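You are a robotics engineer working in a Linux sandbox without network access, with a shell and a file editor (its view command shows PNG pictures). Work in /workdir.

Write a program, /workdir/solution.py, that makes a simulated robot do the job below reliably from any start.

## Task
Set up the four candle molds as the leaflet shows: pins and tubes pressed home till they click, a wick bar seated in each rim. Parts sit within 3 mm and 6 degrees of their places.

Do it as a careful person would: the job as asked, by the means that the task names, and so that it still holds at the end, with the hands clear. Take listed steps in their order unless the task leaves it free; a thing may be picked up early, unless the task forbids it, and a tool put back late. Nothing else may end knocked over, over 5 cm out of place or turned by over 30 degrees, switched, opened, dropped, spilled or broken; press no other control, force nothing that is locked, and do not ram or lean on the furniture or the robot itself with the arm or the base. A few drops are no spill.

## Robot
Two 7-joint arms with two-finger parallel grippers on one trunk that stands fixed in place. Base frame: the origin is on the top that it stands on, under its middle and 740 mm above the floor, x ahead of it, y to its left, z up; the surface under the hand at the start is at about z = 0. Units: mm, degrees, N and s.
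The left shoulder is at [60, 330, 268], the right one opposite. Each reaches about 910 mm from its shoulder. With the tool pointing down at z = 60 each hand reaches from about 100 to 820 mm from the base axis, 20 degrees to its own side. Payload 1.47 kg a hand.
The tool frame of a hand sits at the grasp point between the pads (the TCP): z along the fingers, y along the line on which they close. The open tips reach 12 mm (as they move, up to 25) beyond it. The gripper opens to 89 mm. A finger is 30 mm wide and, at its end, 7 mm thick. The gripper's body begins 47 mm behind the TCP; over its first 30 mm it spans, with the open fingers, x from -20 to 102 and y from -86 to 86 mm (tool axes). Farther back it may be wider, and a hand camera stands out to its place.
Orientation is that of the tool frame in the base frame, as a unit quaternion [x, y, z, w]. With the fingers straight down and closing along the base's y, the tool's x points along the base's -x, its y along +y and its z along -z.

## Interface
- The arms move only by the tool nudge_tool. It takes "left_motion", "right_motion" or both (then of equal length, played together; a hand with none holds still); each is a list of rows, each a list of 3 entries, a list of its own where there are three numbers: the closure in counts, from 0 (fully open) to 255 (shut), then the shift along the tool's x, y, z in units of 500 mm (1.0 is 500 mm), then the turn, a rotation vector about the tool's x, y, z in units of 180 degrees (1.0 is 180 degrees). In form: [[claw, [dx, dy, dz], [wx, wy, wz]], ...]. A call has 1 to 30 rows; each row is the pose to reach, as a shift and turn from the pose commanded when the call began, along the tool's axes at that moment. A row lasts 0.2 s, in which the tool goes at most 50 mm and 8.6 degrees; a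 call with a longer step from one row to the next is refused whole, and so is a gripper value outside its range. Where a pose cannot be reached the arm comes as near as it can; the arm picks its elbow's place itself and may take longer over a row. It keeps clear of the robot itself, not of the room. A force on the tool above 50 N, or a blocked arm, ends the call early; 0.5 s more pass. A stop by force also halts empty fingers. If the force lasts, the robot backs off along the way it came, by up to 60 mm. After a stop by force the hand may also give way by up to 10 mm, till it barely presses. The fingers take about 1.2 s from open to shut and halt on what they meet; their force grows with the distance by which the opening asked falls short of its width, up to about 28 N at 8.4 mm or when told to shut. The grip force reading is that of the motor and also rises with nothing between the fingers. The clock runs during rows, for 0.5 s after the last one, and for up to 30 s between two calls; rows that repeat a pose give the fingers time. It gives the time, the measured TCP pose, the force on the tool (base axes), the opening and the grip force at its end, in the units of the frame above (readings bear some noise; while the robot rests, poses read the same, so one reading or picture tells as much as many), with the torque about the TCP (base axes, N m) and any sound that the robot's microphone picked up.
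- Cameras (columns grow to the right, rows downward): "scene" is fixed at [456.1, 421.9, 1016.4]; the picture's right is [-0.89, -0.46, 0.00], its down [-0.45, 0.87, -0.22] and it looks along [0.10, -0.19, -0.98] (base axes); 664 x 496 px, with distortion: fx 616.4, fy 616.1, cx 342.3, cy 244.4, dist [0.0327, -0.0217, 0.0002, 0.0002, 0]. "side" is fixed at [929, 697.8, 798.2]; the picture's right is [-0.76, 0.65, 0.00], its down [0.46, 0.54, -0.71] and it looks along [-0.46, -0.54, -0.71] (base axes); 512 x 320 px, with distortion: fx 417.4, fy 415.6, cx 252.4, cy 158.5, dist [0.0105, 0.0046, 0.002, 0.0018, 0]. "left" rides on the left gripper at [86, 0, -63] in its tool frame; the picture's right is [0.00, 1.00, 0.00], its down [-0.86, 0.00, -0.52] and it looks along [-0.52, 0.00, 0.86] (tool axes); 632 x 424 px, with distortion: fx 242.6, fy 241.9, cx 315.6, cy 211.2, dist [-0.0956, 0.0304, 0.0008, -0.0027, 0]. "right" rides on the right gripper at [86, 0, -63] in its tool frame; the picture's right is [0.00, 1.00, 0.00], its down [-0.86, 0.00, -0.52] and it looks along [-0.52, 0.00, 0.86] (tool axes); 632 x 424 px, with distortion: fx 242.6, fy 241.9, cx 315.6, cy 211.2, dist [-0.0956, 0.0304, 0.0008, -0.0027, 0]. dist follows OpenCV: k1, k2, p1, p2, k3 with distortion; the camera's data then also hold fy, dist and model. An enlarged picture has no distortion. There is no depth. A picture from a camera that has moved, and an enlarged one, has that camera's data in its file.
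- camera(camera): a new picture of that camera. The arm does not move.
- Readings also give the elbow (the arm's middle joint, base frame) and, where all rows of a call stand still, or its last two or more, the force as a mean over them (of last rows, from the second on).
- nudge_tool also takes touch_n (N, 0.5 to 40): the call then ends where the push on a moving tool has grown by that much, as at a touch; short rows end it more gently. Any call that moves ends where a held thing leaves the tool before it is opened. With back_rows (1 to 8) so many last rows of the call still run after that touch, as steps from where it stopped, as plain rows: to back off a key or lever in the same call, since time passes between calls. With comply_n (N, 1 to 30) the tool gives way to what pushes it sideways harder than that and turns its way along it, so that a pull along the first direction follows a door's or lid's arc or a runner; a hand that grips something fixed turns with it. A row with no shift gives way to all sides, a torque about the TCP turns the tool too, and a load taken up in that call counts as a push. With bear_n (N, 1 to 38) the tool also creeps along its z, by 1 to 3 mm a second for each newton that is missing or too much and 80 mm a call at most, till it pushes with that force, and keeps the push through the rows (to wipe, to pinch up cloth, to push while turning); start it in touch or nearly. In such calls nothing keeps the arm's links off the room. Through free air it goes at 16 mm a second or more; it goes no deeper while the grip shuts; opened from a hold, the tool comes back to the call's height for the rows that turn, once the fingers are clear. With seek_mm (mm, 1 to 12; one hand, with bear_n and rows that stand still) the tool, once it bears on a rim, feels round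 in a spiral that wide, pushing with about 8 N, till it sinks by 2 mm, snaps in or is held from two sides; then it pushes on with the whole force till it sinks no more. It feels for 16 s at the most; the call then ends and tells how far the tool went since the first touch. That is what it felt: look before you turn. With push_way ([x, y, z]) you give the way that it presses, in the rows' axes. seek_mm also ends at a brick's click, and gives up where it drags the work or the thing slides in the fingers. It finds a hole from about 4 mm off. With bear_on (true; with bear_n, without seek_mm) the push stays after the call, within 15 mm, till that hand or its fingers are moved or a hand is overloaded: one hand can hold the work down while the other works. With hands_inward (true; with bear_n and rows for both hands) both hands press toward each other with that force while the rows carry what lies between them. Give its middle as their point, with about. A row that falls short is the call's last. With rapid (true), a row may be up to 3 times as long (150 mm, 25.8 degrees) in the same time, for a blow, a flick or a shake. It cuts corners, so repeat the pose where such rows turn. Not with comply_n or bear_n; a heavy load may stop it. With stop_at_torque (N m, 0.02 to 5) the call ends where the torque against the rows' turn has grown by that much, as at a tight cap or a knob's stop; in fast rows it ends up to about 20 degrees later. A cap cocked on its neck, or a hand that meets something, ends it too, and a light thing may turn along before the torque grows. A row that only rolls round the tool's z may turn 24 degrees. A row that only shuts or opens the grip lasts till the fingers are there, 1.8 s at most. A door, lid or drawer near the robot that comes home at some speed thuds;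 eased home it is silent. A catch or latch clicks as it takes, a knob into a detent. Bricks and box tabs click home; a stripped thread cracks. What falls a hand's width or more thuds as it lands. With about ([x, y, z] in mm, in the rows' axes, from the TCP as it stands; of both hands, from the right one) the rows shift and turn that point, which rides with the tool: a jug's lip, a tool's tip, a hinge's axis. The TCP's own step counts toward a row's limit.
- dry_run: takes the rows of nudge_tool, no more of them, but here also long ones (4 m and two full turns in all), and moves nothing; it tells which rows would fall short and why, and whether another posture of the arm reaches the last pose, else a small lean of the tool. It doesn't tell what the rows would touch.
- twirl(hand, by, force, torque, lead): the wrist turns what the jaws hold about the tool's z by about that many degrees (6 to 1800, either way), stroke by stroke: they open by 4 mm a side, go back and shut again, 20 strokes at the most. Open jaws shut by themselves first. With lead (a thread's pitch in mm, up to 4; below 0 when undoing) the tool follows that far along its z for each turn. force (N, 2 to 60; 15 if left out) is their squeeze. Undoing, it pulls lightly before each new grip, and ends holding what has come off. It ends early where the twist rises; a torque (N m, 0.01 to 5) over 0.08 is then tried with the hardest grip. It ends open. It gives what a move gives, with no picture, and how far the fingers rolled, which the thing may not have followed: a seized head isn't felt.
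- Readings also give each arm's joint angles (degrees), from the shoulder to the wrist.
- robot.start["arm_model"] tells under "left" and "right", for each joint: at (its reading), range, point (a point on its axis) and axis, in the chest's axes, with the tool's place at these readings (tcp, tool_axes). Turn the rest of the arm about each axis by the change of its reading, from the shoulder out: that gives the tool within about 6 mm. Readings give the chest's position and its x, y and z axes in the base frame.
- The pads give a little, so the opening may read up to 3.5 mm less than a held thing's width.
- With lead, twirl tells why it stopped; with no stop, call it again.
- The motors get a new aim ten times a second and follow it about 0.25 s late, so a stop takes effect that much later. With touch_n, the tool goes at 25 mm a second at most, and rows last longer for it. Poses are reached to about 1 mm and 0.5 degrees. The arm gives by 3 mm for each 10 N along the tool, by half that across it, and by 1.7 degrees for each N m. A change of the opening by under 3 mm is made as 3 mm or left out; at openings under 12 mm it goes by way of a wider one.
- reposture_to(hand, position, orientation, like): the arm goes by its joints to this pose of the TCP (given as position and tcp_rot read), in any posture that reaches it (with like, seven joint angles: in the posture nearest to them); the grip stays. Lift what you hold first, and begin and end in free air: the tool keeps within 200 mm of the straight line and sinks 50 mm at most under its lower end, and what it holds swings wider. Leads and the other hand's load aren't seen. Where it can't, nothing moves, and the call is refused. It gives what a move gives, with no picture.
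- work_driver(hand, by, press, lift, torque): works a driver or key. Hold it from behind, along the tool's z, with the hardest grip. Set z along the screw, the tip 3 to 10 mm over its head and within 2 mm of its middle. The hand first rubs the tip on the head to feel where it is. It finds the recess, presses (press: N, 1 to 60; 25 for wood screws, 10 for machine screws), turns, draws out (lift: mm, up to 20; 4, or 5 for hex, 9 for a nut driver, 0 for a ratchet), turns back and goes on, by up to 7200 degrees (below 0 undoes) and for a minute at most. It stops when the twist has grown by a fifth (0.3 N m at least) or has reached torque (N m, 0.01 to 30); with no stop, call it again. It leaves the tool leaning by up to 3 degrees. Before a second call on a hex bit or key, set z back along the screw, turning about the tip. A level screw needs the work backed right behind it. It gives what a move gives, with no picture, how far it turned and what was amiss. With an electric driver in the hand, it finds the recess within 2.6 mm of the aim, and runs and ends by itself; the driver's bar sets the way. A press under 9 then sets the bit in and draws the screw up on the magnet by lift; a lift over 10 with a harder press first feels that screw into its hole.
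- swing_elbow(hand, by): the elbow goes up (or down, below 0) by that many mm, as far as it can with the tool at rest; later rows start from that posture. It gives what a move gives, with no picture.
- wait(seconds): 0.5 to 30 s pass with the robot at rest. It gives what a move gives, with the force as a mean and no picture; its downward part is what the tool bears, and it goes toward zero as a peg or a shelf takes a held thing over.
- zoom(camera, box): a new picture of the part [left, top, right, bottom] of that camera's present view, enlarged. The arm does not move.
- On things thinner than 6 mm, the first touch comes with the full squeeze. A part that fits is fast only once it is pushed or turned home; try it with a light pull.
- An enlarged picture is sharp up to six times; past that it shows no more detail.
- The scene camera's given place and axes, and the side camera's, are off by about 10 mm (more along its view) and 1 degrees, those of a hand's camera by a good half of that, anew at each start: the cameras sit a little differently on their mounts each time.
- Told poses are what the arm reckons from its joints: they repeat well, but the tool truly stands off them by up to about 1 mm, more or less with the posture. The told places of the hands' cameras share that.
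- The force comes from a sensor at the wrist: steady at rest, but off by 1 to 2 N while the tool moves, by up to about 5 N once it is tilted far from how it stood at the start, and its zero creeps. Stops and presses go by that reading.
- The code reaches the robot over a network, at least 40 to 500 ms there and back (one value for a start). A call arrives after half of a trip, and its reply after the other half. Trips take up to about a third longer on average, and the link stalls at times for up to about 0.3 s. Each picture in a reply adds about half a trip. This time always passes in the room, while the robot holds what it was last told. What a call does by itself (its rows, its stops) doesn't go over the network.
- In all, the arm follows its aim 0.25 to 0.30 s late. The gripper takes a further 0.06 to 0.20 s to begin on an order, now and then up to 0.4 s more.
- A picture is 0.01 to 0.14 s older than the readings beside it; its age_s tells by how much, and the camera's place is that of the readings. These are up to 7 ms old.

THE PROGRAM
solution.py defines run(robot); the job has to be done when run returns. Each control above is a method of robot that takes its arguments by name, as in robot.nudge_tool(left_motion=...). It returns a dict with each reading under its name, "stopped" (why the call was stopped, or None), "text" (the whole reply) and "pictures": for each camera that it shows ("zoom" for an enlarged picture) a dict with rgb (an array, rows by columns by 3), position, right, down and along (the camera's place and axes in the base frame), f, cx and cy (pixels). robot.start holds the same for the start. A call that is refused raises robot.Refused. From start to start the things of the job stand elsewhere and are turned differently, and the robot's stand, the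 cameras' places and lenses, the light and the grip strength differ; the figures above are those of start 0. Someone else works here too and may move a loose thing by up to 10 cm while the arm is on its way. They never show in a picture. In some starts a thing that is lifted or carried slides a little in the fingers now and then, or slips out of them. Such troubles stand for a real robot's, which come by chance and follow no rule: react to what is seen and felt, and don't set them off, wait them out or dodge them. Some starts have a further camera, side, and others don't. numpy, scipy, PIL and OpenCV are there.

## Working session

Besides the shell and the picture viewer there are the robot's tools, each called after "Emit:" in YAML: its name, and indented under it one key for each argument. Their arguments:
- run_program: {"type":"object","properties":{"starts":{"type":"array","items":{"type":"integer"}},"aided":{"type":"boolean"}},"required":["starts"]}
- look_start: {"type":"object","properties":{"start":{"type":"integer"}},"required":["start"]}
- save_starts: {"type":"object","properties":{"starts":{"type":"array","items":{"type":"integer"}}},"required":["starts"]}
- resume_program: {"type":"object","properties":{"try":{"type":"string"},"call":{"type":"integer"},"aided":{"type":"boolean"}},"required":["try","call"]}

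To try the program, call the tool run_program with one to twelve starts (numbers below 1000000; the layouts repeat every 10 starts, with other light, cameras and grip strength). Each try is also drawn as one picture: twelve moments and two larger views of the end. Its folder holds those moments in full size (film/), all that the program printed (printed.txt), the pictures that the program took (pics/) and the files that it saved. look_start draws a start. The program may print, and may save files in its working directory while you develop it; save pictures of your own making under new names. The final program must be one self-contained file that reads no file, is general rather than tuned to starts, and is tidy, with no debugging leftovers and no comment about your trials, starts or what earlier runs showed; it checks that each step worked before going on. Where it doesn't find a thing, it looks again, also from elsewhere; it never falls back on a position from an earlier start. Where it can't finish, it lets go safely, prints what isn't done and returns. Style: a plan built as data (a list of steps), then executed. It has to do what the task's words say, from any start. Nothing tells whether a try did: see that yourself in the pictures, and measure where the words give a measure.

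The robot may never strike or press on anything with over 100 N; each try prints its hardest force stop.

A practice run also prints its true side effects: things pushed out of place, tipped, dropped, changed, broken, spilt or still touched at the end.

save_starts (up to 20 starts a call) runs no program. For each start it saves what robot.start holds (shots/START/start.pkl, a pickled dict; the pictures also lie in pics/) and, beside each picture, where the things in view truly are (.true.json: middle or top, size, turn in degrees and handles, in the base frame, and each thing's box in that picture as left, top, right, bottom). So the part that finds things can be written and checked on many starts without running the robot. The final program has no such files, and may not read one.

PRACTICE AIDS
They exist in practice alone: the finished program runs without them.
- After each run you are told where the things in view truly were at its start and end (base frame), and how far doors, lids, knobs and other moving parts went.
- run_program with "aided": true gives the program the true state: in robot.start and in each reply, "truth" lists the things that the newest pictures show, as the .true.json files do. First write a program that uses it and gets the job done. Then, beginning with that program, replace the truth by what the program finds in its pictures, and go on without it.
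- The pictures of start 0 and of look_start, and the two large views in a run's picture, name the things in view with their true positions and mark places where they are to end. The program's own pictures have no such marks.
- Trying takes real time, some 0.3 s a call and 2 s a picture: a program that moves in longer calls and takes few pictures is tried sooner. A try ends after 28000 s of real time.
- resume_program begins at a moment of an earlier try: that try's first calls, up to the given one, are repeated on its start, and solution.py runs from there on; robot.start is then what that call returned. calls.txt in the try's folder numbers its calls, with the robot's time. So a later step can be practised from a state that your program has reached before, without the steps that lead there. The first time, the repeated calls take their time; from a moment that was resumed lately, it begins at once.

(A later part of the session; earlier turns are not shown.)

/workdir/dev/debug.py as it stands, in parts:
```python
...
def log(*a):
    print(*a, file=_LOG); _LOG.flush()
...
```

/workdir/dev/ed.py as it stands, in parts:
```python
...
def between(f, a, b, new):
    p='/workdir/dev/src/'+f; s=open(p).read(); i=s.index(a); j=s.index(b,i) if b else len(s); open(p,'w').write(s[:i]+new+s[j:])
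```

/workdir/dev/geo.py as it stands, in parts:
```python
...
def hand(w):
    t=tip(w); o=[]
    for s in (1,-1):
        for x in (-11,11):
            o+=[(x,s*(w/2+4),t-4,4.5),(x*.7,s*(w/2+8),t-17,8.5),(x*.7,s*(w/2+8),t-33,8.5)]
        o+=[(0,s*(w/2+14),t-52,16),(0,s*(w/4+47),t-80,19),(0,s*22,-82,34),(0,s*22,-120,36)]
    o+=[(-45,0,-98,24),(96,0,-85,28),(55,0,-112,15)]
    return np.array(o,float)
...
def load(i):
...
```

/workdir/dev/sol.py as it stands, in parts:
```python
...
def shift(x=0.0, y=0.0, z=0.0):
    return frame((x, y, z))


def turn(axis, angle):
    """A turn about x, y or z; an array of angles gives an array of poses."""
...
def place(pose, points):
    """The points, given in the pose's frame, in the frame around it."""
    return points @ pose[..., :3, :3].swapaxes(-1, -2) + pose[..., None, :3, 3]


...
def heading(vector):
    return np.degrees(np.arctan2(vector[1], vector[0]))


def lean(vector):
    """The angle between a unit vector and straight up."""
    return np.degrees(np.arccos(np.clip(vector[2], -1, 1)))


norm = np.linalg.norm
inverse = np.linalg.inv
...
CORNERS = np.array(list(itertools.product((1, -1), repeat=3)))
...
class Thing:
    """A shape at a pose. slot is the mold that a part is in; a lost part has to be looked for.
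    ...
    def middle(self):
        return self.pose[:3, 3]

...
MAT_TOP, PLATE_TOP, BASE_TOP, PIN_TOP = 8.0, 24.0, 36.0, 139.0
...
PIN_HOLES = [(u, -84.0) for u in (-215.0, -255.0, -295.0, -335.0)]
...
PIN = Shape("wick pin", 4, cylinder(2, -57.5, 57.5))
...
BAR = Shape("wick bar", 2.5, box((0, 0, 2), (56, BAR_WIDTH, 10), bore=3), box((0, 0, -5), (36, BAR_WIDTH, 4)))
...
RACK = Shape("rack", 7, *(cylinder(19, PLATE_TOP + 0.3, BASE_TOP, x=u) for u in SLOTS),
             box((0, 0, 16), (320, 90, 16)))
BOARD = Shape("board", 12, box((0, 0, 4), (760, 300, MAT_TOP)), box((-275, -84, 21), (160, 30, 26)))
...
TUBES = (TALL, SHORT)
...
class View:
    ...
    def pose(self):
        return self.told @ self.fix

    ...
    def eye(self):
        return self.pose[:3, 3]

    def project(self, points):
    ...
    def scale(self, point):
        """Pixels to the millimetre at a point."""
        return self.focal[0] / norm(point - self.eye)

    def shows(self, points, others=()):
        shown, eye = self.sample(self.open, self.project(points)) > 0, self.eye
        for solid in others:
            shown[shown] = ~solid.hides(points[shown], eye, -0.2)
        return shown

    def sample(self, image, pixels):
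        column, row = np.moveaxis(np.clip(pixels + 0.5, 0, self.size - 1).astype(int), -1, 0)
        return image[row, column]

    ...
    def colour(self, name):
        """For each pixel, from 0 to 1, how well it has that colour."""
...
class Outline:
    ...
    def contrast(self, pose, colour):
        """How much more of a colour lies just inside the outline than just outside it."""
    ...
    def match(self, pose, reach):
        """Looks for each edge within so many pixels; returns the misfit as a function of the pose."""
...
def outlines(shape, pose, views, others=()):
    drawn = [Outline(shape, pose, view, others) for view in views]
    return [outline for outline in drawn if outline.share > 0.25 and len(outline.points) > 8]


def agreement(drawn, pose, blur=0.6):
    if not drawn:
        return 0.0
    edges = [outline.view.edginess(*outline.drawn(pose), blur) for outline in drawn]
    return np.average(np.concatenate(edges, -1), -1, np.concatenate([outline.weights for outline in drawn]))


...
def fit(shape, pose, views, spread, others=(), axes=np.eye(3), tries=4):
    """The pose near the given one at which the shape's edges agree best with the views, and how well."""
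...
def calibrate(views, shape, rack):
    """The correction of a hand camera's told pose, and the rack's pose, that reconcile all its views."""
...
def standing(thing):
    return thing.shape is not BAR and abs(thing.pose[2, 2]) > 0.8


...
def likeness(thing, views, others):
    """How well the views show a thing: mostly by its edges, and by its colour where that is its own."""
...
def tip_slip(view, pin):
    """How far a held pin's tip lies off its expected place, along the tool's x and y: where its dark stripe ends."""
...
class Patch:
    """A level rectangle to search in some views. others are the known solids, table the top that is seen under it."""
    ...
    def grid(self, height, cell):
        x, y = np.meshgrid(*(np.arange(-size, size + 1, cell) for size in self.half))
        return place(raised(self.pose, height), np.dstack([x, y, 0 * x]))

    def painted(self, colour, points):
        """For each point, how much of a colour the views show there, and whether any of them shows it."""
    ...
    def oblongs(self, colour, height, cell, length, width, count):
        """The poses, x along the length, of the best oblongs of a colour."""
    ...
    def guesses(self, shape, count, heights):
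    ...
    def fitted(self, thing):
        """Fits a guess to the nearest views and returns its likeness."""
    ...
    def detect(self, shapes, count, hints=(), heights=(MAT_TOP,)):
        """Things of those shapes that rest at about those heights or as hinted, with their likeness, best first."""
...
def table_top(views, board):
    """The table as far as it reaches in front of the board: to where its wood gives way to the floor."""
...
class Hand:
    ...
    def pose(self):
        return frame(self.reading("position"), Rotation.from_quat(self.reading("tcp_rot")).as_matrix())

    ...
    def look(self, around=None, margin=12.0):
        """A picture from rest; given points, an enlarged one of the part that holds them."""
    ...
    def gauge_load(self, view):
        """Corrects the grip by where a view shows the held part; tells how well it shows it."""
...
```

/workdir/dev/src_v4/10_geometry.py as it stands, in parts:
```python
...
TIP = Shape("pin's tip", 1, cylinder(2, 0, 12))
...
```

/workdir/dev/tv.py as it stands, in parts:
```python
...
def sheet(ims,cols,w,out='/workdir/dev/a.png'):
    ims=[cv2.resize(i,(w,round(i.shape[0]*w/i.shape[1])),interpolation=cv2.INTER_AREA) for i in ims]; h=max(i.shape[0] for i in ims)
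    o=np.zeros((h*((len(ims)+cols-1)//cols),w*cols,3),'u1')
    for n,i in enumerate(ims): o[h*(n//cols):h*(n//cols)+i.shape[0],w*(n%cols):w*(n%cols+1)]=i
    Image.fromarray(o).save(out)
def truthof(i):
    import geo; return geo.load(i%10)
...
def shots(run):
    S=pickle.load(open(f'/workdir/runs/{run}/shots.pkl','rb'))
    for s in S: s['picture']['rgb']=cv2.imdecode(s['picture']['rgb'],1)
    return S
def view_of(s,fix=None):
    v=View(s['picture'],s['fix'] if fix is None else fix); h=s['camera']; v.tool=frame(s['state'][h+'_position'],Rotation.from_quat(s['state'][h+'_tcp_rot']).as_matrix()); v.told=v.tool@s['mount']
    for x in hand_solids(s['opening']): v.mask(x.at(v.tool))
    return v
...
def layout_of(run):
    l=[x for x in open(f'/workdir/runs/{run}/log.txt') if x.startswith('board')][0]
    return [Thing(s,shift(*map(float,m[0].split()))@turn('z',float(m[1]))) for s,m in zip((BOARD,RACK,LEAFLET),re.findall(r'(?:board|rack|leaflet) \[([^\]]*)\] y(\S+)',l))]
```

```bash
cd /workdir/dev; python3 - <<'E'
from ed import *
between('60_job.py','        held = Thing(TIP','        covers =','''        held = place(hand.load.pose, CORNERS * (9, 9, 12) - (0, 0, 45)) if shape is PIN else hand.load.corners
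        view = hand.look(np.vstack([mold.corners, held]))
        if shape is PIN:
            x, y = tip_slip(view, hand.load.pose)
            log('tip', round(x, 1), round(y, 1))
            hand.grip = shift(y=y) @ turn("y", np.degrees(x / 107)) @ hand.grip
        else:
            hand.gauge_load(view)
''')
E
sh build.sh; cat t17.py; cat t14.py; cat fake.py; for r in 45 49; do sh lg.sh 027_start$r '^(xx)' 170 | sed -n '12,60p'; echo; done
```

```text
from tv import *
import sol; sol.log=lambda *a:None
r=sys.argv[1]; S=shots(r); fix=S[10]['fix']; V=[view_of(s,fix) for s in S[:9]]
board,rack,leaf=layout_of(r); others=board.solids+rack.solids+leaf.solids
P=Patch(V,board.pose,(480,240),others,table_top(V,board.pose))
for u,v in PIN_HOLES:
  for rep in range(3):
    t=Thing(PIN,board.pose@shift(u,v,65.5)); near=sorted(V,key=lambda view:-view.scale(t.middle)); O=outlines(PIN,t.pose,near,others)
    sc=P.fitted(t); print(t.middle,round(lean(t.pose[:3,2]),1),round(sc,2),[(V.index(o.view),round(float(agreement([o],t.pose)),2),round(o.share,1)) for o in O])
from tv import *
import sol; sol.log=lambda *a:None
S=shots('025_start3'); fix=S[12]['fix']; V=[view_of(s,fix) for s in S[:9]]
B=shift(603.2,-246.7)@turn('z',-44.9); board,rack=Thing(BOARD,B),Thing(RACK,shift(568,-282.3)@turn('z',-45))
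table=table_top(V,B); print((inverse(B)@table.pose)[1,3]+1000)
P=Patch(V,B,(480,240),board.solids+rack.solids,table)
for shape in TUBES:
    for g in P.guesses(shape,7,(MAT_TOP,)):
        t=Thing(shape,g); g0=t.middle.copy(); h0=heading(g[:3,2]); sc=P.fitted(t); print(shape.name,g0,round(h0),'->',t.middle,round(heading(t.pose[:3,2])),round(lean(t.pose[:3,2])),round(sc,2))
from tv import *
import sol
class Refused(Exception): pass
class Fake:
    Refused=Refused
    def __init__(s,i):
        s.start=pickle.load(open(f'/workdir/shots/{i}/start.pkl','rb')); s.o=dict(s.start); s.o['text']=''; s.o['stopped']=None; s.n=0
    def setq(s,h,q):
        T=Arm(h).tool(np.array(q)); s.o=dict(s.o); s.o[h+'_joint angles']=list(q); s.o[h+'_position']=T[:3,3].tolist(); s.o[h+'_tcp_rot']=Rotation.from_matrix(T[:3,:3]).as_quat().tolist(); s.n+=1
        return s.o
    def reposture_to(s,hand,position,orientation,like): return s.setq(hand,like)
    def wait(s,seconds): return s.o
    def camera(s,camera): return s.o
if __name__=='__main__':
  sol.calibrate=lambda v,r:(np.eye(4),r)
  for i in list(range(10))+[12,15,22,25,35]:
    f=Fake(i); t0=time.time(); b=Bench(f); b.find_layout(); h=b.main; L=[]
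    vf=b.view_from
    def spy(*a):
        r=vf(*a); L.append((*r,int(h.pose[2,3]))); return r
    b.view_from=spy
    b.overview(h); b.gauge_camera(h); print(i,h.side,f.n,round(time.time()-t0,1),L)
  print(b.other(h).pose[:3],b.other(h).posture)
claim wick bar [451.2 97.2 8.7] y120.0 t6.8 T[451.0, 98.0, 9.0] y120.0 t7 0.78
claim wick bar [605.8 -56.4 15.5] y99.7 t6.5 T[605.0, -55.0, 15.0] y-80.0 t0 0.77
board [ 637.3 -282.2 -0. ] y-45.0 t0.0 T[638.0, -282.0, 17.0] y135.0 t0 rack [ 602. -317.9 -0. ] y-45.1 t0.0 T[602.0, -317.0, 22.0] y135.0 t0 leaflet [ 373.1 -447.9 0. ] 
=== STEP search [] 0 call 52
=== STEP clear [] 0 call 52
cornered ['short tube [ 914.5 -366.4 31. ] y99.5 t91.0 T[915.0, -365.0, 31.0] y-169.0 t90']
grasp short tube [ 856. -452. 31.8] y65.7 t90.1 T[857.0, -451.0, 31.0] y155.0 t90 cost 4.0 tilt 32 open 86 (56, 64) False [ -6. 58. -3. 63. -14. 29. 28.]
locate short tube [ 856.1 -452.6 31.9] y64.6 t89.7 T[857.0, -451.0, 31.0] y155.0 t90 0.9 moved [ 0.1 -0.5 0.1]
grasp short tube [ 856.1 -452.6 31.9] y64.6 t89.7 T[857.0, -451.0, 31.0] y155.0 t90 cost 4.0 tilt 32 open 86 (56, 64) False [ -7. 58. -1. 62. -17. 30. 31.]
put [ 524.1 -119.6 8. ] cost 1.7 [ 22. 19. 14. 122. -53. 48. 120.]
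in hand [[ 5.2 -0.6 -2.2]
 [-0.2 0. -0.2]] 0.83
down at 5.5
locate short tube [ 519.7 -113.7 33.9] y42.0 t83.7 T[522.0, -117.0, 31.0] y134.0 t90 0.6 moved [-4.8 5.5 -2.8]
cornered ['short tube [ 914.5 -366.4 31. ] y99.5 t91.0 T[915.0, -365.0, 31.0] y-169.0 t90']
grasp short tube [ 914.5 -366.4 31. ] y99.5 t91.0 T[915.0, -365.0, 31.0] y-169.0 t90 cost 4.8 tilt 60 open 86 (56, 64) False [ 31. 97. -88. 61. 147. 45. -66.]
locate short tube [ 913.7 -366.3 32.1] y101.7 t89.8 T[915.0, -365.0, 31.0] y-169.0 t90 0.77 moved [-0.8 0. 1.1]
grasp short tube [ 913.7 -366.3 32.1] y101.7 t89.8 T[915.0, -365.0, 31.0] y-169.0 t90 cost 5.5 tilt 60 open 86 (56, 64) False [ 30. 93. -81. 63. 145. 46. -72.]
put [428.6 -24.2 8. ] cost 3.0 [ 54. 52. 21. 103. 100. -80. -25.]
in hand [[ 0.2 0.1 1. ]
 [-0.4 0. 0.3]] 0.78
down at 0.5
locate short tube [426.1 -24.4 32.7] y61.5 t89.8 T[428.0, -24.0, 32.0] y152.0 t90 0.69 moved [-2.6 -0.3 1.1]
cornered []
=== STEP fill ['wick pin', (3, 2, 1, 0)] 0 call 103
grasp wick pin [ 427. -189.6 65.5] y67.0 t0.7 T[427.0, -189.0, 66.0] y135.0 t1 cost 0 tilt 1 open 24 (2.5, 6) True [ 11. -10. 10. 138. 1. 53. -115.]
locate wick pin [ 426.3 -189.5 65.5] y77.8 t1.4 T[427.0, -189.0, 66.0] y135.0 t1 0.75 moved [-0.7 0.1 -0.1]
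grasp wick pin [ 426.3 -189.5 65.5] y77.8 t1.4 T[427.0, -189.0, 66.0] y135.0 t1 cost 0 tilt 1 open 24 (2.5, 6) True [ -1. -11. 22. 137. 4. 53. -116.]
fill wick pin 3 [ -7. 34. 1. 79. -1. 67. -141.]
tip [-11. -4.5 -0. ] 0.61
mold [-0.7 0.5 0. ] 0.54
lowered 0 0 11.5 above floor inf torque [0.0, 0.1, 0.02]
lowered 1 0 11.2 above floor inf torque [-0.02, 0.11, 0.03]
lowered -1 0 11.4 above floor inf torque [0.03, 0.04, 0.02]
lowered 0 1 11.3 above floor inf torque [0.01, 0.04, 0.02]
lowered 0 -1 11.4 above floor inf torque [0.02, 0.06, 0.02]
lowered 2 0 -1.2 above floor inf torque [-0.02, 0.13, 0.03]
!!! SETBACK the wick pin does not stand in its place
=== STEP fill ['wick pin', (3, 2, 1, 0)] 1 call 159
grasp wick pin [ 683.9 -400.2 81.5] y127.1 t0.0 T[705.0, -421.0, 104.0] y135.0 t1 cost 0 tilt 0 open 24 (2.5, 6) True [ -7. 33. 1. 78. -1. 69. -141.]
locate wick pin [ 687.4 -398.1 81.5] y-126.4 t2.0 T[720.0, -426.0, 29.0] y-117.0 t110 0.44 moved [3.5 2.1 0. ]
grasp wick pin [ 687.4 -398.1 81.5] y-126.4 t2.0 T[720.0, -426.0, 29.0] y-117.0 t110 cost 0 tilt 2 open 24 (2.5, 6) True [ -10. 33. 5. 79. -1. 67. -141.]
!!! SETBACK the fingers did not close properly on the wick pin
=== STEP fill ['wick pin', (3, 2, 1, 0)] 2 call 169
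grasp wick pin [ 687.4 -398.1 81.5] y-126.4 t2.0 T[720.0, -426.0, 29.0] y-117.0 t110 cost 0 tilt 2 open 24 (2.5, 6) True [ -10. 33. 5. 79. -1. 67. -141.]
locate wick pin [ 688.1 -398.8 81.6] y-119.9 t2.1 T[720.0, -426.0, 29.0] y-117.0 t110 0.48 moved [ 0.7 -0.7 0. ]
grasp wick pin [ 688.1 -398.8 81.6] y-119.9 t2.1 T[720.0, -426.0, 29.0] y-117.0 t110 cost 0 tilt 2 open 24 (2.5, 6) True [ -11. 33. 5. 78. -1. 68. -141.]
!!! SETBACK the fingers did not close properly on the wick pin
=== STEP fill ['wick pin', (3, 2, 1, 0)] 3 call 178

claim wick bar [572.6 96.6 6.6] y-37.7 t3.0 T[570.0, 94.0, 7.0] y-37.0 t0 0.79
claim wick bar [347.9 0.4 14.7] y-42.3 t0.5 T[346.0, -1.0, 15.0] y-42.0 t0 0.72
board [ 604.7 -174.5 0. ] y-45.0 t0.0 T[602.0, -175.0, 17.0] y135.0 t0 rack [ 568.6 -209.4 0. ] y-45.0 t0.0 T[567.0, -211.0, 22.0] y135.0 t0 leaflet [ 452.4 -482.8 0. ] y
=== STEP search [] 0 call 66
claim short tube [ 628.3 -247.3 50.7] y44.4 t90.9 T[722.0, -190.0, 31.0] y24.0 t90 0.35
claim short tube [ 582.9 -195.6 47.5] y44.9 t101.7 T[722.0, -190.0, 31.0] y24.0 t90 0.43
=== STEP clear [] 0 call 83
cornered []
=== STEP fill ['wick pin', (3, 2, 1, 0)] 0 call 83
grasp wick pin [392.8 -81.1 65.4] y25.0 t1.1 T[391.0, -82.0, 66.0] y135.0 t1 cost 0 tilt 1 open 24 (2.5, 6) True [ -36. -15. 70. 132. 18. 56. -112.]
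locate wick pin [392.6 -80.5 65.4] y52.2 t1.3 T[391.0, -82.0, 66.0] y135.0 t1 0.76 moved [-0.2 0.6 -0.1]
grasp wick pin [392.6 -80.5 65.4] y52.2 t1.3 T[391.0, -82.0, 66.0] y135.0 t1 cost 0 tilt 1 open 24 (2.5, 6) True [ -29. -12. 64. 132. 13. 55. -108.]
fill wick pin 3 [ -13. 28. 21. 91. -11. 63. -124.]
tip [-4.3 -2.6 -0. ] 0.47
mold [-0.3 0. 0. ] 0.5
lowered 0 0 12.9 above floor inf torque [-0.01, 0.04, 0.02]
lowered 1 0 13.0 above floor inf torque [-0.03, 0.05, 0.01]
lowered -1 0 12.8 above floor inf torque [-0.01, 0.04, 0.01]
lowered 0 1 12.9 above floor inf torque [0.0, 0.05, 0.01]
lowered 0 -1 12.8 above floor inf torque [-0.03, 0.04, 0.01]
lowered 2 0 12.8 above floor inf torque [0.03, 0.07, 0.01]
lowered -2 0 12.9 above floor inf torque [-0.02, 0.07, 0.02]
lowered 1 1 12.7 above floor inf torque [-0.01, -0.03, 0.02]
lowered -1 1 12.6 above floor inf torque [-0.04, 0.08, 0.02]
lowered 1 -1 12.5 above floor inf torque [0.02, 0.03, 0.02]
lowered -1 -1 1.8 above floor inf torque [-0.07, 0.07, 0.03]
!!! SETBACK the wick pin does not stand in its place
=== STEP fill ['wick pin', (3, 2, 1, 0)] 1 call 162
grasp wick pin [ 651. -292.1 81.5] y131.3 t0.0 T[671.0, -314.0, 103.0] y135.0 t1 cost 0 tilt 0 open 24 (2.5, 6) True [ -15. 27. 23. 90. -12. 65. -124.]
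locate wick pin [ 654.7 -288.8 81.5] y55.7 t4.9 T[655.0, -291.0, 83.0] y161.0 t6 0.64 moved [ 3.8 3.3 -0. ]
grasp wick pin [ 654.7 -288.8 81.5] y55.7 t4.9 T[655.0, -291.0, 83.0] y161.0 t6 cost 0 tilt 5 open 24 (2.5, 6) True [ -10. 31. 21. 83. -15. 72. -121.]
fill wick pin 3 [ -9. 28. 15. 91. -8. 63. -127.]
tip [-1.3 1.8 0. ] 0.52
mold [0.3 0.2 0. ] 0.5
lowered 0 0 1.0 above floor inf torque [0.03, -0.06, 0.03]
!!! SETBACK the wick pin does not stand in its place
=== STEP fill ['wick pin', (3, 2, 1, 0)] 2 call 187
grasp wick pin [ 651.6 -291.9 81.5] y131.3 t0.0 T[672.0, -314.0, 103.0] y165.0 t3 cost 0 tilt 0 open 24 (2.5, 6) True [ -8. 26. 15. 90. -7. 65. -127.]
locate wick pin [ 651.2 -294.8 81.5] y-138.5 t2.6 T[651.0, -299.0, 83.0] y146.0 t6 0.72 moved [-0.5 -2.9 0. ]
grasp wick pin [ 651.2 -294.8 81.5] y-138.5 t2.6 T[651.0, -299.0, 83.0] y146.0 t6 cost 0 tilt 3 open 24 (2.5, 6) True [ -8. 24. 13. 93. -4. 61. -129.]
fill wick pin 3 [ -8. 27. 14. 91. -7. 63. -126.]
tip [-6.2 -2.6 -0. ] 0.49
mold [0.2 0.2 0. ] 0.48
lowered 0 0 10.3 above floor inf torque [0.04, -0.02, 0.01]
lowered 1 0 10.2 above floor inf torque [0.03, -0.02, 0.01]
lowered -1 0 10.2 above floor inf torque [0.01, 0.03, 0.01]
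lowered 0 1 10.1 above floor inf torque [0.05, 0.07, 0.01]
lowered 0 -1 10.2 above floor inf torque [0.02, 0.06, 0.02]
lowered 2 0 10.1 above floor inf torque [0.04, 0.03, 0.0]
```

```bash
cd /workdir/dev; grep -n -A22 'tip \[-1.3  1.8' ../runs/027_start49/log.txt | cut -c1-170; grep -n -A22 'tip \[-0.2  0.3' ../runs/027_start46/log.txt | cut -c1-170
```

```text
202:tip [-1.3  1.8  0. ] 0.52
203-mold [0.3 0.2 0. ] 0.5
204-  . 177 nudge r  [650.6, -293.5, 152.7] F [0.0, 0.1, -0.2] w 4.0
205-  . 178 nudge r  [650.9, -293.5, 146.9] F [0.2, -0.2, 0.0] w 4.0
206-  . 179 nudge r  [650.4, -292.4, 147.0] F [0.1, -0.3, -0.4] w 4.0
207-  . 180 nudge r  [650.9, -292.9, 148.0] F [0.3, 0.1, -0.5] w 4.0
208-  . 181 nudge r  [651.0, -293.3, 146.8] F [0.2, -0.2, -0.3] w 4.0
209-  . 182 nudge r 3 [651.1, -293.6, 131.2] F [1.1, 0.0, -0.3] w 4.0 stopped in row 10 (right hand): the force on the tool changed by as mu
210-lowered 0 0 1.0 above floor inf torque [0.03, -0.06, 0.03]
211-  . 183 nudge r  [651.1, -293.6, 131.1] F [0.1, 0.1, -0.3] w 19.9
212-  . 184 nudge r  [650.5, -293.7, 172.4] F [0.3, 0.1, -0.4] w 19.9
213-  . 185 nudge r  [650.5, -293.6, 172.2] F [0.2, 0.0, -0.2] w 0.0
214-  . 186 nudge r  [651.9, -291.6, 171.2] F [0.2, -0.1, -0.4] w 0.0
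215-  . 187 nudge r 3 [650.8, -291.8, 159.5] F [0.2, 0.0, -0.5] w 0.0
216-!!! SETBACK the wick pin does not stand in its place
217-=== STEP fill ['wick pin', (3, 2, 1, 0)] 2 call 187
218-  . 188 nudge r  [650.5, -291.8, 179.7] F [0.0, -0.2, -0.4] w 0.0
219-grasp wick pin [ 651.6 -291.9   81.5] y131.3 t0.0 T[672.0, -314.0, 103.0] y165.0 t3 cost 0 tilt 0 open 24 (2.5, 6) True [  -8.   26.   15.   90.   -7.   65. -127.]
220-  . 189 repos r  [651.1, -291.8, 186.1] F [0.2, -0.4, 0.0] w 0.0 dq 1 [  -8   26   15   90   -7   65 -127]
221-  . 190 nudge r  [651.7, -292.0, 186.1] F [0.1, -0.3, -0.3] w 23.9
222-  . 192 zoom {'camera': 'right', 'box': [215, 137, 404, 263]} shot 18
223-locate wick pin [ 651.2 -294.8   81.5] y-138.5 t2.6 T[651.0, -299.0, 83.0] y146.0 t6 0.72 moved [-0.5 -2.9  0. ]
224-grasp wick pin [ 651.2 -294.8   81.5] y-138.5 t2.6 T[651.0, -299.0, 83.0] y146.0 t6 cost 0 tilt 3 open 24 (2.5, 6) True [  -8.   24.   13.   93.   -4.   61. -129.]
86:tip [-0.2  0.3  0. ] 0.51
87-mold [-0.4 -0.2  0. ] 0.57
88-  . 75 nudge l  [668.3, 153.0, 154.0] F [0.2, 0.0, 0.0] w 3.9
89-  . 76 nudge l  [667.0, 153.0, 146.9] F [0.0, 0.0, 0.2] w 3.9
90-  . 77 nudge l  [667.5, 151.8, 146.9] F [-0.1, -0.1, 0.3] w 3.9
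91-  . 78 nudge l  [668.2, 153.0, 147.4] F [0.2, -0.1, -0.1] w 3.9
92-  . 79 nudge l  [666.9, 153.0, 147.4] F [0.3, -0.1, 0.1] w 3.9
93-  . 80 nudge l 3 [667.6, 153.0, 131.1] F [-0.4, 1.0, 0.8] w 3.9 stopped in row 11 (left hand): the force on the tool changed by as muc
94-lowered 0 0 0.9 above floor inf torque [0.08, 0.04, 0.01]
95-  . 81 nudge l  [667.6, 152.1, 130.9] F [0.0, 0.0, 0.2] w 19.9
96-  . 82 nudge l  [667.6, 152.2, 172.4] F [0.4, 0.0, 0.1] w 19.9
97-  . 83 nudge l  [667.6, 152.2, 172.3] F [0.3, 0.2, 0.3] w 0.0
98-  . 84 nudge l  [666.6, 152.7, 169.9] F [0.0, 0.0, 0.4] w 0.0
99-  . 85 nudge l 3 [667.6, 152.6, 164.0] F [0.1, 0.0, 1.0] w 0.0 stopped in row 6 (left hand): the force on the tool changed by as much
100-touch 0.1
101-  . 86 nudge l  [670.4, 151.3, 163.2] F [0.2, -0.4, 11.8] w 0.0
102-  bear 12 [ 3.5 -1.2 -0.7] [ 0.2 -0.4 11.8] 0.0 0
103-  . 87 nudge l  [670.0, 151.4, 162.4] F [-2.2, 0.9, 17.3] w 0.0 heard: snap
104-  bear 17 [ 3.1 -1.1 -1.5] [-2.2  0.9 17.3] 0.0 1
105-  . 88 nudge l  [665.6, 152.8, 163.0] F [0.6, 0.2, 1.0] w 0.0
106-  . 89 nudge l  [666.0, 152.9, 168.6] F [0.2, -0.2, 0.3] w 0.0
107-  . 90 nudge l  [666.1, 153.0, 178.1] F [0.0, -0.1, 0.2] w 0.0
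108-FILLED wick pin [666.9 152.5  80.6] y80.4 t0.0 T[687.0, 171.0, 105.0] y-175.0 t0
```

```bash
cd /workdir/dev; cat > t23.py <<'E'
from tv import *
import sol,os; sol.log=lambda *a:None
def red(thing,V): 
    head=place(thing.pose,np.outer([50,52,54,56],(0,0,1)))
    return [round(float(v.sample(v.colour('red'),v.project(head)).mean()),2) for v in V]
for run in sorted(os.listdir('/workdir/runs')):
    if run[:3] not in ('027',) or not os.path.exists(f'/workdir/runs/{run}/shots.pkl'): continue
    S=shots(run); fix=S[10]['fix']; V=[view_of(s,fix) for s in S[:10]]
    board,rack,leaf=layout_of(run); others=board.solids+rack.solids+leaf.solids
    P=Patch(V,board.pose,(480,240),others,table_top(V,board.pose))
    for u,v in PIN_HOLES[::3]:
        t=Thing(PIN,board.pose@shift(u,v,65.5)); sc=P.fitted(t); near=sorted(V,key=lambda view:-view.scale(t.middle)); O=outlines(PIN,t.pose,near,others)[:4]
        print(run,round(sc,2),red(t,[o.view for o in O]))
    L=open(f'/workdir/runs/{run}/log.txt').read().split('\n')
    for i,l in enumerate(L):
        if l.startswith('locate wick pin') and 'shot' in L[i-1]:
            k=int(L[i-1].split()[-1]); m=re.match(r'locate wick pin \[([^\]]*)\] y(\S+) t(\S+)',l)
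            t=Thing(PIN,shift(*map(float,m[1].split()))@turn('z',float(m[2]))@turn('y',float(m[3])))
            print('   ',k,re.sub(' +',' ',l[15:110]),red(t,[view_of(S[k])]))
E
python3 t23.py
```

```text
027_start41 0.62 [0.0, 0.0, 1.0, 0.0]
027_start41 0.64 [0.0, 0.85, 0.0, 0.0]
    10  [ 392.1 -154. 65.3] y51.7 t1.5 T[391.0, -153.0, 66.0] y135.0 t1 0.8 moved [-0. 0.5 -0.1] [1.0]
    12  [ 363.8 -126.2 65.3] y62.6 t1.5 T[363.0, -125.0, 66.0] y135.0 t1 0.83 moved [-0.2 0.6 -0.1] [1.0]
    14  [335.6 -98. 65.2] y56.8 t1.5 T[335.0, -97.0, 66.0] y135.0 t1 0.84 moved [-0. 0.5 -0.1] [1.0]
    16  [307.1 -69.4 65.4] y64.5 t1.5 T[306.0, -68.0, 66.0] y135.0 t1 0.84 moved [-0.1 0.5 -0.1] [1.0]
027_start42 0.57 [0.73, 0.62, 0.7, 0.73]
027_start42 0.63 [0.86, 1.0, 0.0]
    12  [ 284.6 -186.8 65.1] y48.4 t1.6 T[285.0, -188.0, 66.0] y135.0 t1 0.76 moved [-0.5 -0.2 -0. ] [1.0]
    15  [ 283.8 -185. 65.2] y64.6 t2.7 T[285.0, -187.0, 66.0] y135.0 t3 0.73 moved [-0.7 0.7 -0.1] [1.0]
    17  [ 256.8 -158.8 65.2] y63.2 t1.5 T[257.0, -160.0, 66.0] y135.0 t1 0.86 moved [ 0.1 -0.1 -0. ] [1.0]
    19  [ 228.4 -130.4 65.2] y69.1 t1.3 T[229.0, -132.0, 66.0] y135.0 t1 0.79 moved [ 0.2 0.1 -0. ] [1.0]
    21  [ 199.9 -101.7 65.2] y82.5 t1.0 T[200.0, -103.0, 66.0] y135.0 t1 0.8 moved [-0.5 0.3 -0.1] [1.0]
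027_start44 0.65 [0.51, 1.0, 0.75, 1.0]
027_start44 0.56 [0.0, 0.0, 0.0, 0.9]
    10  [ 321. -222.7 64.1] y51.8 t1.5 T[320.0, -224.0, 66.0] y135.0 t1 0.76 moved [-0.4 0.3 -0.1] [1.0]
    13  [ 293.2 -194.6 64.2] y46.6 t1.4 T[292.0, -196.0, 66.0] y135.0 t1 0.83 moved [ 0.6 0.1 -0. ] [1.0]
    15  [ 264.9 -166.3 64.2] y76.3 t1.3 T[264.0, -167.0, 66.0] y135.0 t1 0.82 moved [ 0.4 -0.4 -0. ] [1.0]
    17  [ 236.5 -137.8 64.2] y70.8 t1.4 T[236.0, -139.0, 66.0] y135.0 t1 0.84 moved [ 0.1 -0.1 -0.1] [1.0]
027_start45 0.7 [0.0, 0.37, 0.0, 1.0]
027_start45 0.46 [0.22, 0.5]
    16  [ 426.3 -189.5 65.5] y77.8 t1.4 T[427.0, -189.0, 66.0] y135.0 t1 0.75 moved [-0.7 0.1 -0.1] [1.0]
    18  [ 687.4 -398.1 81.5] y-126.4 t2.0 T[720.0, -426.0, 29.0] y-117.0 t110 0.44 moved [3.5 2.1 0. [0.0]
    19  [ 688.1 -398.8 81.6] y-119.9 t2.1 T[720.0, -426.0, 29.0] y-117.0 t110 0.48 moved [ 0.7 -0.7  [0.0]
    20  [ 688.7 -399.6 81.6] y-113.2 t2.2 T[720.0, -426.0, 29.0] y-117.0 t110 0.48 moved [ 0.6 -0.7  [0.0]
    21  [ 689.3 -399.9 81.6] y-108.1 t2.2 T[720.0, -426.0, 29.0] y-117.0 t110 0.46 moved [ 0.6 -0.3  [0.0]
    22  [ 689.6 -400.2 81.6] y-106.2 t2.2 T[720.0, -426.0, 29.0] y-117.0 t110 0.45 moved [ 0.3 -0.3  [0.0]
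027_start46 0.76 [0.0, 1.0, 1.0, 1.0]
027_start46 0.72 [1.0, 1.0, 1.0]
    10  [334.7 118.6 64.4] y105.2 t1.1 T[335.0, 118.0, 66.0] y-180.0 t1 0.79 moved [-0.8 0.1 -0.1] [1.0]
    11  [335.1 119.2 64.4] y114.8 t1.1 T[335.0, 118.0, 66.0] y-180.0 t1 0.8 moved [ 0.4 0.6 -0. ] [1.0]
    13  [294.8 119. 64.5] y129.7 t1.0 T[295.0, 118.0, 66.0] y180.0 t1 0.78 moved [-0.8 0.6 -0.1] [1.0]
    15  [255. 118.9 64.4] y122.9 t1.0 T[255.0, 118.0, 66.0] y180.0 t1 0.78 moved [-0.6 0.8 -0.1] [1.0]
    17  [214.6 118.7 64.4] y109.2 t1.0 T[215.0, 118.0, 66.0] y180.0 t1 0.77 moved [-0.9 0.7 -0.1] [1.0]
027_start47 0.66 [0.0, 1.0, 1.0, 0.0]
027_start47 0.66 [0.0, 0.0, 0.53]
    10  [ 388.6 -152.8 65.4] y57.4 t1.5 T[391.0, -153.0, 66.0] y135.0 t1 0.74 moved [ 0.3 0.3 -0. ] [1.0]
    13  [ 360.6 -125. 65.3] y57.8 t1.6 T[363.0, -125.0, 66.0] y135.0 t1 0.8 moved [ 0.2 -0.1 -0. ] [1.0]
    15  [331.9 -96.6 65.3] y56.4 t1.5 T[335.0, -97.0, 66.0] y135.0 t1 0.83 moved [ 0.1 0.1 -0.1] [1.0]
    17  [303.6 -68.1 65.3] y47.6 t1.5 T[306.0, -68.0, 66.0] y135.0 t1 0.83 moved [ 0.4 0.2 -0.1] [1.0]
027_start48 0.72 [1.0, 1.0, 0.0, 1.0]
027_start48 0.61 [1.0, 0.52]
    10  [ 425.4 -117. 65.3] y43.2 t1.3 T[427.0, -118.0, 66.0] y135.0 t1 0.78 moved [-0.1 0.3 -0.1] [1.0]
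    12  [397.1 -88.6 65.4] y49.1 t1.4 T[398.0, -90.0, 66.0] y135.0 t1 0.83 moved [ 0.2 1. -0.1] [1.0]
    13  [397.3 -89. 65.4] y61.4 t1.3 T[398.0, -90.0, 66.0] y135.0 t1 0.76 moved [ 0.2 -0.5 -0. ] [1.0]
    15  [368.9 -60.8 65.4] y62.4 t1.3 T[370.0, -61.0, 66.0] y135.0 t1 0.79 moved [ 0.1 0.1 -0.1] [1.0]
    17  [340.4 -32.1 65.4] y66.9 t1.3 T[342.0, -33.0, 66.0] y135.0 t1 0.74 moved [-0.2 0.4 -0.1] [1.0]
027_start49 0.7 [1.0, 0.22, 1.0, 1.0]
027_start49 0.74 [0.56, 0.9, 0.3]
    14  [392.6 -80.5 65.4] y52.2 t1.3 T[391.0, -82.0, 66.0] y135.0 t1 0.76 moved [-0.2 0.6 -0.1] [1.0]
    16  [ 654.7 -288.8 81.5] y55.7 t4.9 T[655.0, -291.0, 83.0] y161.0 t6 0.64 moved [ 3.8 3.3 -0. ] [0.5]
    18  [ 651.2 -294.8 81.5] y-138.5 t2.6 T[651.0, -299.0, 83.0] y146.0 t6 0.72 moved [-0.5 -2.9 0. [0.0]
    21  [ 646.6 -290.5 81.4] y177.3 t2.4 T[644.0, -293.0, 83.0] y159.0 t6 0.4 moved [-5. 1.3 -0.1] [0.0]
    29  [ 649.1 -286.7 81.5] y147.2 t6.3 T[646.0, -290.0, 83.0] y151.0 t6 0.81 moved [ 1.7 0.3 -0.  [1.0]
```

```bash
cd /workdir/dev; python3 - <<'E'
from ed import *
between('25_finding.py','def likeness','def tip_slip','''def likeness(thing, views, others):
    """How well the views show a thing: mostly by its edges, and by its colour where that is its own."""
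    drawn = outlines(thing.shape, thing.pose, views, others)
    edges = float(agreement(drawn, thing.pose))
    if drawn and thing.shape is PIN:
        head = place(thing.pose, np.outer([50, 52, 54, 56], (0, 0, 1)))
        red = max(each.view.sample(each.view.colour("red"), each.view.project(head)).mean() for each in drawn)
        return edges + min(red, 0.5) / 2 - 0.17
    if standing(thing) or not drawn:
        return edges
    colour = "yellow" if thing.shape is BAR else "grey"
    return 0.7 * edges + 0.3 * np.mean([outline.contrast(thing.pose, colour) for outline in drawn])


''')
E
sh build.sh; cat > t24.py <<'E'
from tv import *
import sol,os; sol.log=lambda *a:None
def survey_views(run):
    S=shots(run); n=next(i for i,s in enumerate(S) if 'fix' in s and not np.allclose(s['fix'],np.eye(4))); V=[view_of(s,np.eye(4)) for s in S[:n]]
    board,rack,leaf=layout_of(run); fix,rack.pose=calibrate(V,RACK,rack.pose)
    board.pose,_=fit(BOARD,rack.pose@shift(y=50),V,[6,6,0,0,0,1.5],rack.solids+leaf.solids)
    return V,board,rack,leaf
if __name__=='__main__':
  for run in sys.argv[1:]:
    V,board,rack,leaf=survey_views(run); others=board.solids+rack.solids+leaf.solids
    T=truthof(int(run.split('start')[1])); P=Patch(V,board.pose,(480,240),others,table_top(V,board.pose))
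    t0=time.time(); F=P.detect(TUBES,7); print(run,round(time.time()-t0,1))
    for th,sc in F[:6]:
        t=min([t for t in T if 'tube' in t['name']],key=lambda t:norm(t['centre']-th.middle)); print('  ',th.shape.name,th.middle,round(lean(th.pose[:3,2])),round(sc,2),t['name'] if norm(t['centre']-th.middle)<15 else 'FALSE')
    for t in T:
        if 'tube' in t['name'] and not any(norm(t['centre']-th.middle)<15 for th,_ in F[:4]): print('   MISSED',t['name'],t['centre'],t['yaw'])
E
(python3 t24.py 027_start41 027_start42 027_start44 027_start45 025_start3 > o1.txt &  python3 t24.py 027_start46 027_start47 027_start48 027_start49 026_start30 > o2.txt; wait); cat o1.txt o2.txt
```

```text
027_start41 9.3
   tall tube [ 645.8 -497.9   31.7] 91 0.67 tall mold tube
   short tube [ 788.6 -328.2   32.5] 90 0.67 short mold tube
   short tube [ 851.1 -377.2   31.1] 90 0.58 short mold tube
   tall tube [ 710.9 -564.3   31.4] 88 0.57 tall mold tube
027_start42 8.9
   short tube [ 571.3 -493.6   31.5] 90 0.65 short mold tube
   tall tube [ 649.3 -420.3   29.7] 93 0.6 tall mold tube
   short tube [ 863.9 -472.    27.6] 101 0.59 short mold tube
   tall tube [ 765.2 -370.8   31.4] 90 0.57 tall mold tube
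   short tube [ 83.6 -25.3  37.9] 0 0.3 FALSE
027_start44 8.0
   tall tube [ 652.3 -306.7   32.1] 91 0.64 tall mold tube
   short tube [ 702.7 -414.5   29.8] 88 0.58 short mold tube
   tall tube [ 791.4 -337.2   27.1] 99 0.58 tall mold tube
   short tube [ 726.5 -622.5   29. ] 90 0.5 short mold tube
   short tube [ 251.6 -379.    37. ] 0 0.36 FALSE
027_start45 8.9
   tall tube [ 735.2 -550.7   31.2] 90 0.69 tall mold tube
   tall tube [ 732.8 -229.5   32.1] 89 0.64 tall mold tube
   short tube [ 915.1 -365.4   30.8] 91 0.63 short mold tube
   short tube [ 852.7 -449.8   34.9] 91 0.62 short mold tube
025_start3 8.0
   short tube [ 816.  -424.6   31.3] 91 0.66 short mold tube
   tall tube [ 717.3 -550.6   31. ] 90 0.63 tall mold tube
   short tube [ 831.8 -264.    30.9] 89 0.62 short mold tube
   MISSED tall mold tube [919.0, -318.0, 28.0] -70.0
027_start46 8.7
   short tube [797.6  77.5  30.7] 90 0.68 short mold tube
   tall tube [758.1 334.8  30.5] 90 0.63 tall mold tube
   tall tube [650.7 308.2  31.3] 90 0.61 tall mold tube
   short tube [901.5 150.5  29.8] 90 0.6 short mold tube
   tall tube [102.4 306.2  30.7] 93 0.27 FALSE
027_start47 8.3
   tall tube [ 646.5 -230.8   31.9] 90 0.68 tall mold tube
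   tall tube [ 761.5 -573.1   31.1] 89 0.57 tall mold tube
   short tube [ 835.  -449.9   31.5] 91 0.55 short mold tube
   short tube [ 929.8 -370.1   30.8] 90 0.41 short mold tube
027_start48 9.0
   short tube [ 742.9 -231.1   30.5] 89 0.68 short mold tube
   short tube [ 733.2 -505.1   31.4] 90 0.67 short mold tube
   tall tube [ 852.1 -427.7   30.6] 91 0.67 tall mold tube
   tall tube [ 937.4 -335.3   30.6] 91 0.57 tall mold tube
027_start49 8.9
   short tube [ 721.5 -190.5   33.8] 90 0.69 short mold tube
   tall tube [ 604.3 -398.8   30.6] 82 0.66 tall mold tube
   tall tube [ 838.9 -229.    31.7] 89 0.62 tall mold tube
   MISSED short mold tube [931.0, -398.0, 29.0] 61.0
026_start30 8.3
   short tube [487.1 288.6  33.3] 90 0.77 short mold tube
   short tube [707.5 257.4  31.7] 90 0.66 short mold tube
   tall tube [825.  186.9  30.9] 90 0.64 tall mold tube
   tall tube [833.   58.2  31.2] 90 0.55 tall mold tube
```

```bash
cd /workdir/dev; cat > t25.py <<'E'
from t24 import *
ims=[]
for run,c in (('027_start49',(931,-398,29)),('027_start47',(930,-372,31)),('025_start3',(919,-318,28))):
    V,board,rack,leaf=survey_views(run); others=board.solids+rack.solids+leaf.solids
    P=Patch(V,board.pose,(480,240),others,table_top(V,board.pose)); print(run,place(inverse(board.pose),np.array([c])),(inverse(board.pose)@P.table.pose)[1,3]+1000)
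    for shape in TUBES:
        for n,g in enumerate(P.guesses(shape,12,(MAT_TOP,))):
            if norm(g[:3,3]-c)<45:
                t=Thing(shape,g); g0=t.middle.copy(); h0=heading(g[:3,2]); sc=P.fitted(t); print(n,shape.name,g0,round(h0),'->',t.middle,round(heading(t.pose[:3,2])),round(lean(t.pose[:3,2])),round(sc,2))
    near=sorted([v for v in V if v.shows(np.array([c],float),others)[0]],key=lambda v:-v.scale(np.array(c)))[:4]
    for v in near:
        p=v.project(np.array([c],float))[0].astype(int); im=np.pad(v.rgb,((60,60),(60,60),(0,0)))[p[1]:p[1]+120,p[0]:p[0]+120]; ims.append(cv2.resize(im,(300,300),interpolation=cv2.INTER_CUBIC).clip(0,255).astype('u1'))
    ims+=[ims[-1]*0]*(4-len(near))
sheet(ims,4,300)
E
python3 t25.py
```

```text
027_start49 [[389.2  73.8  29. ]] 197.99999999999977
12 tall tube [ 909.5 -396.    53. ] 0 -> [ 918.9 -390.    54. ] 93 0 0.27
027_start47 [[322.4 141.6  31.1]] 197.9999999999999
5 tall tube [ 928.6 -375.7   29.9] 27 -> [ 908.1 -380.3   27.4] 44 78 0.0
4 short tube [ 932.8 -371.5   29.9] 51 -> [ 929.8 -370.1   30.8] 51 90 0.41
025_start3 [[274.9 172.5  28. ]] 197.99999999999977
11 tall tube [ 918.7 -324.1   30. ] -45 -> [ 935.2 -343.6   28.5] -47 93 0.0
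3 short tube [ 916.6 -326.2   30. ] 123 -> [ 933.7 -341.7   27.7] 132 94 0.16
15 short tube [ 938.5 -309.2   38. ] 0 -> [ 936.6 -306.5   38.7] -57 0 0.0
```

View /workdir/dev/a.png

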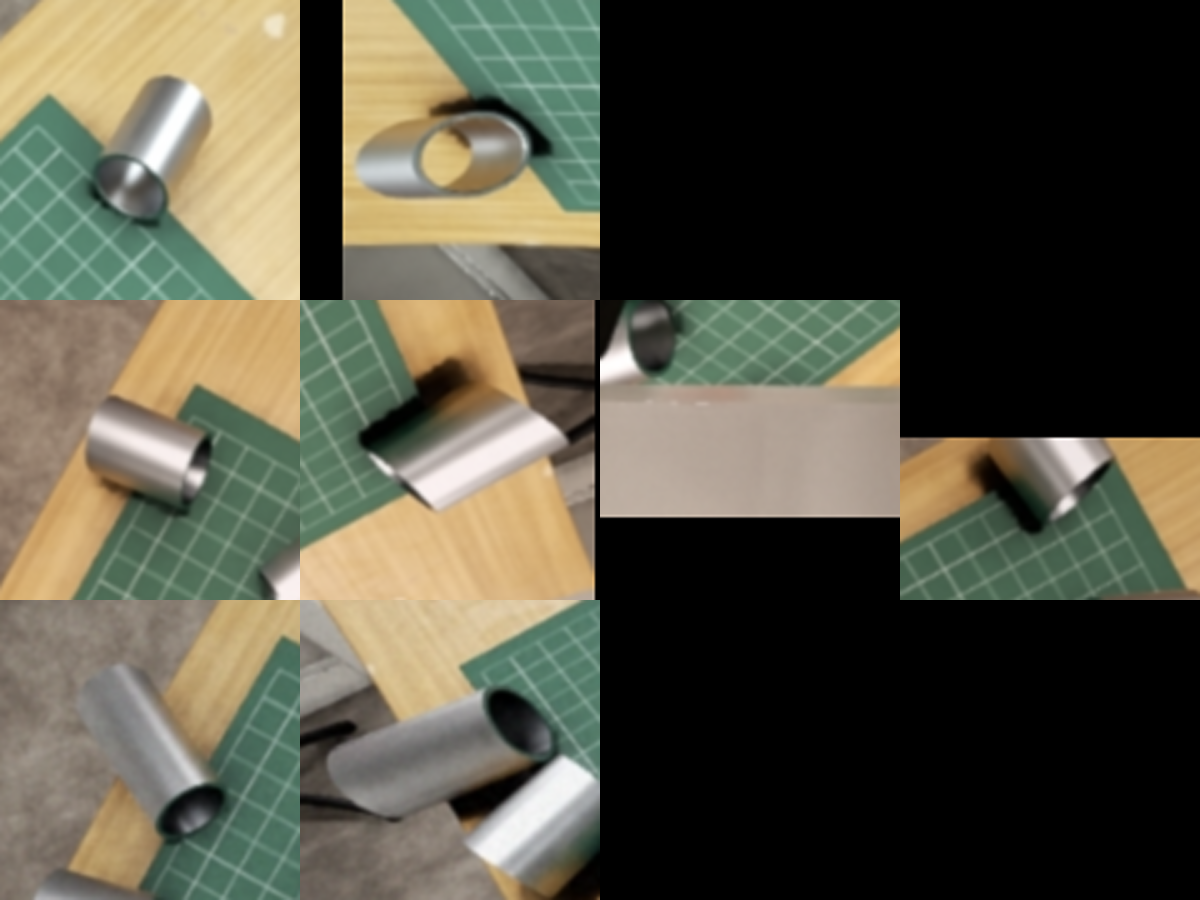

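```bash
cd /workdir/dev; cat > t26.py <<'E'
from t24 import *
ims=[]
for run,c in (('027_start49',(931,-398,29)),('027_start47',(930,-372,31)),('025_start3',(919,-318,28))):
    V,board,rack,leaf=survey_views(run); others=board.solids+rack.solids+leaf.solids
    P=Patch(V,board.pose,(480,240),others,table_top(V,board.pose))
    g=P.painted('grey',P.grid(32,3)); im=np.dstack([g[...,0],g[...,0],np.maximum(g[...,0],0.5*(1-g[...,1]))])*255
    im=cv2.resize(im.astype('u1'),None,fx=2,fy=2,interpolation=cv2.INTER_NEAREST)
    for n,p in enumerate(P.oblongs('grey',32,3,60,46,12)):
        q=((inverse(board.pose)@p)[:2,3]+(480,240))/1.5; cv2.putText(im,str(n),tuple(q.astype(int).tolist()),0,0.5,(255,0,0),2)
    ims.append(im); ims.append(V[0].rgb.clip(0,255).astype('u1'))
sheet(ims,2,640)
E
python3 t26.py
```

```text
(no output)
```

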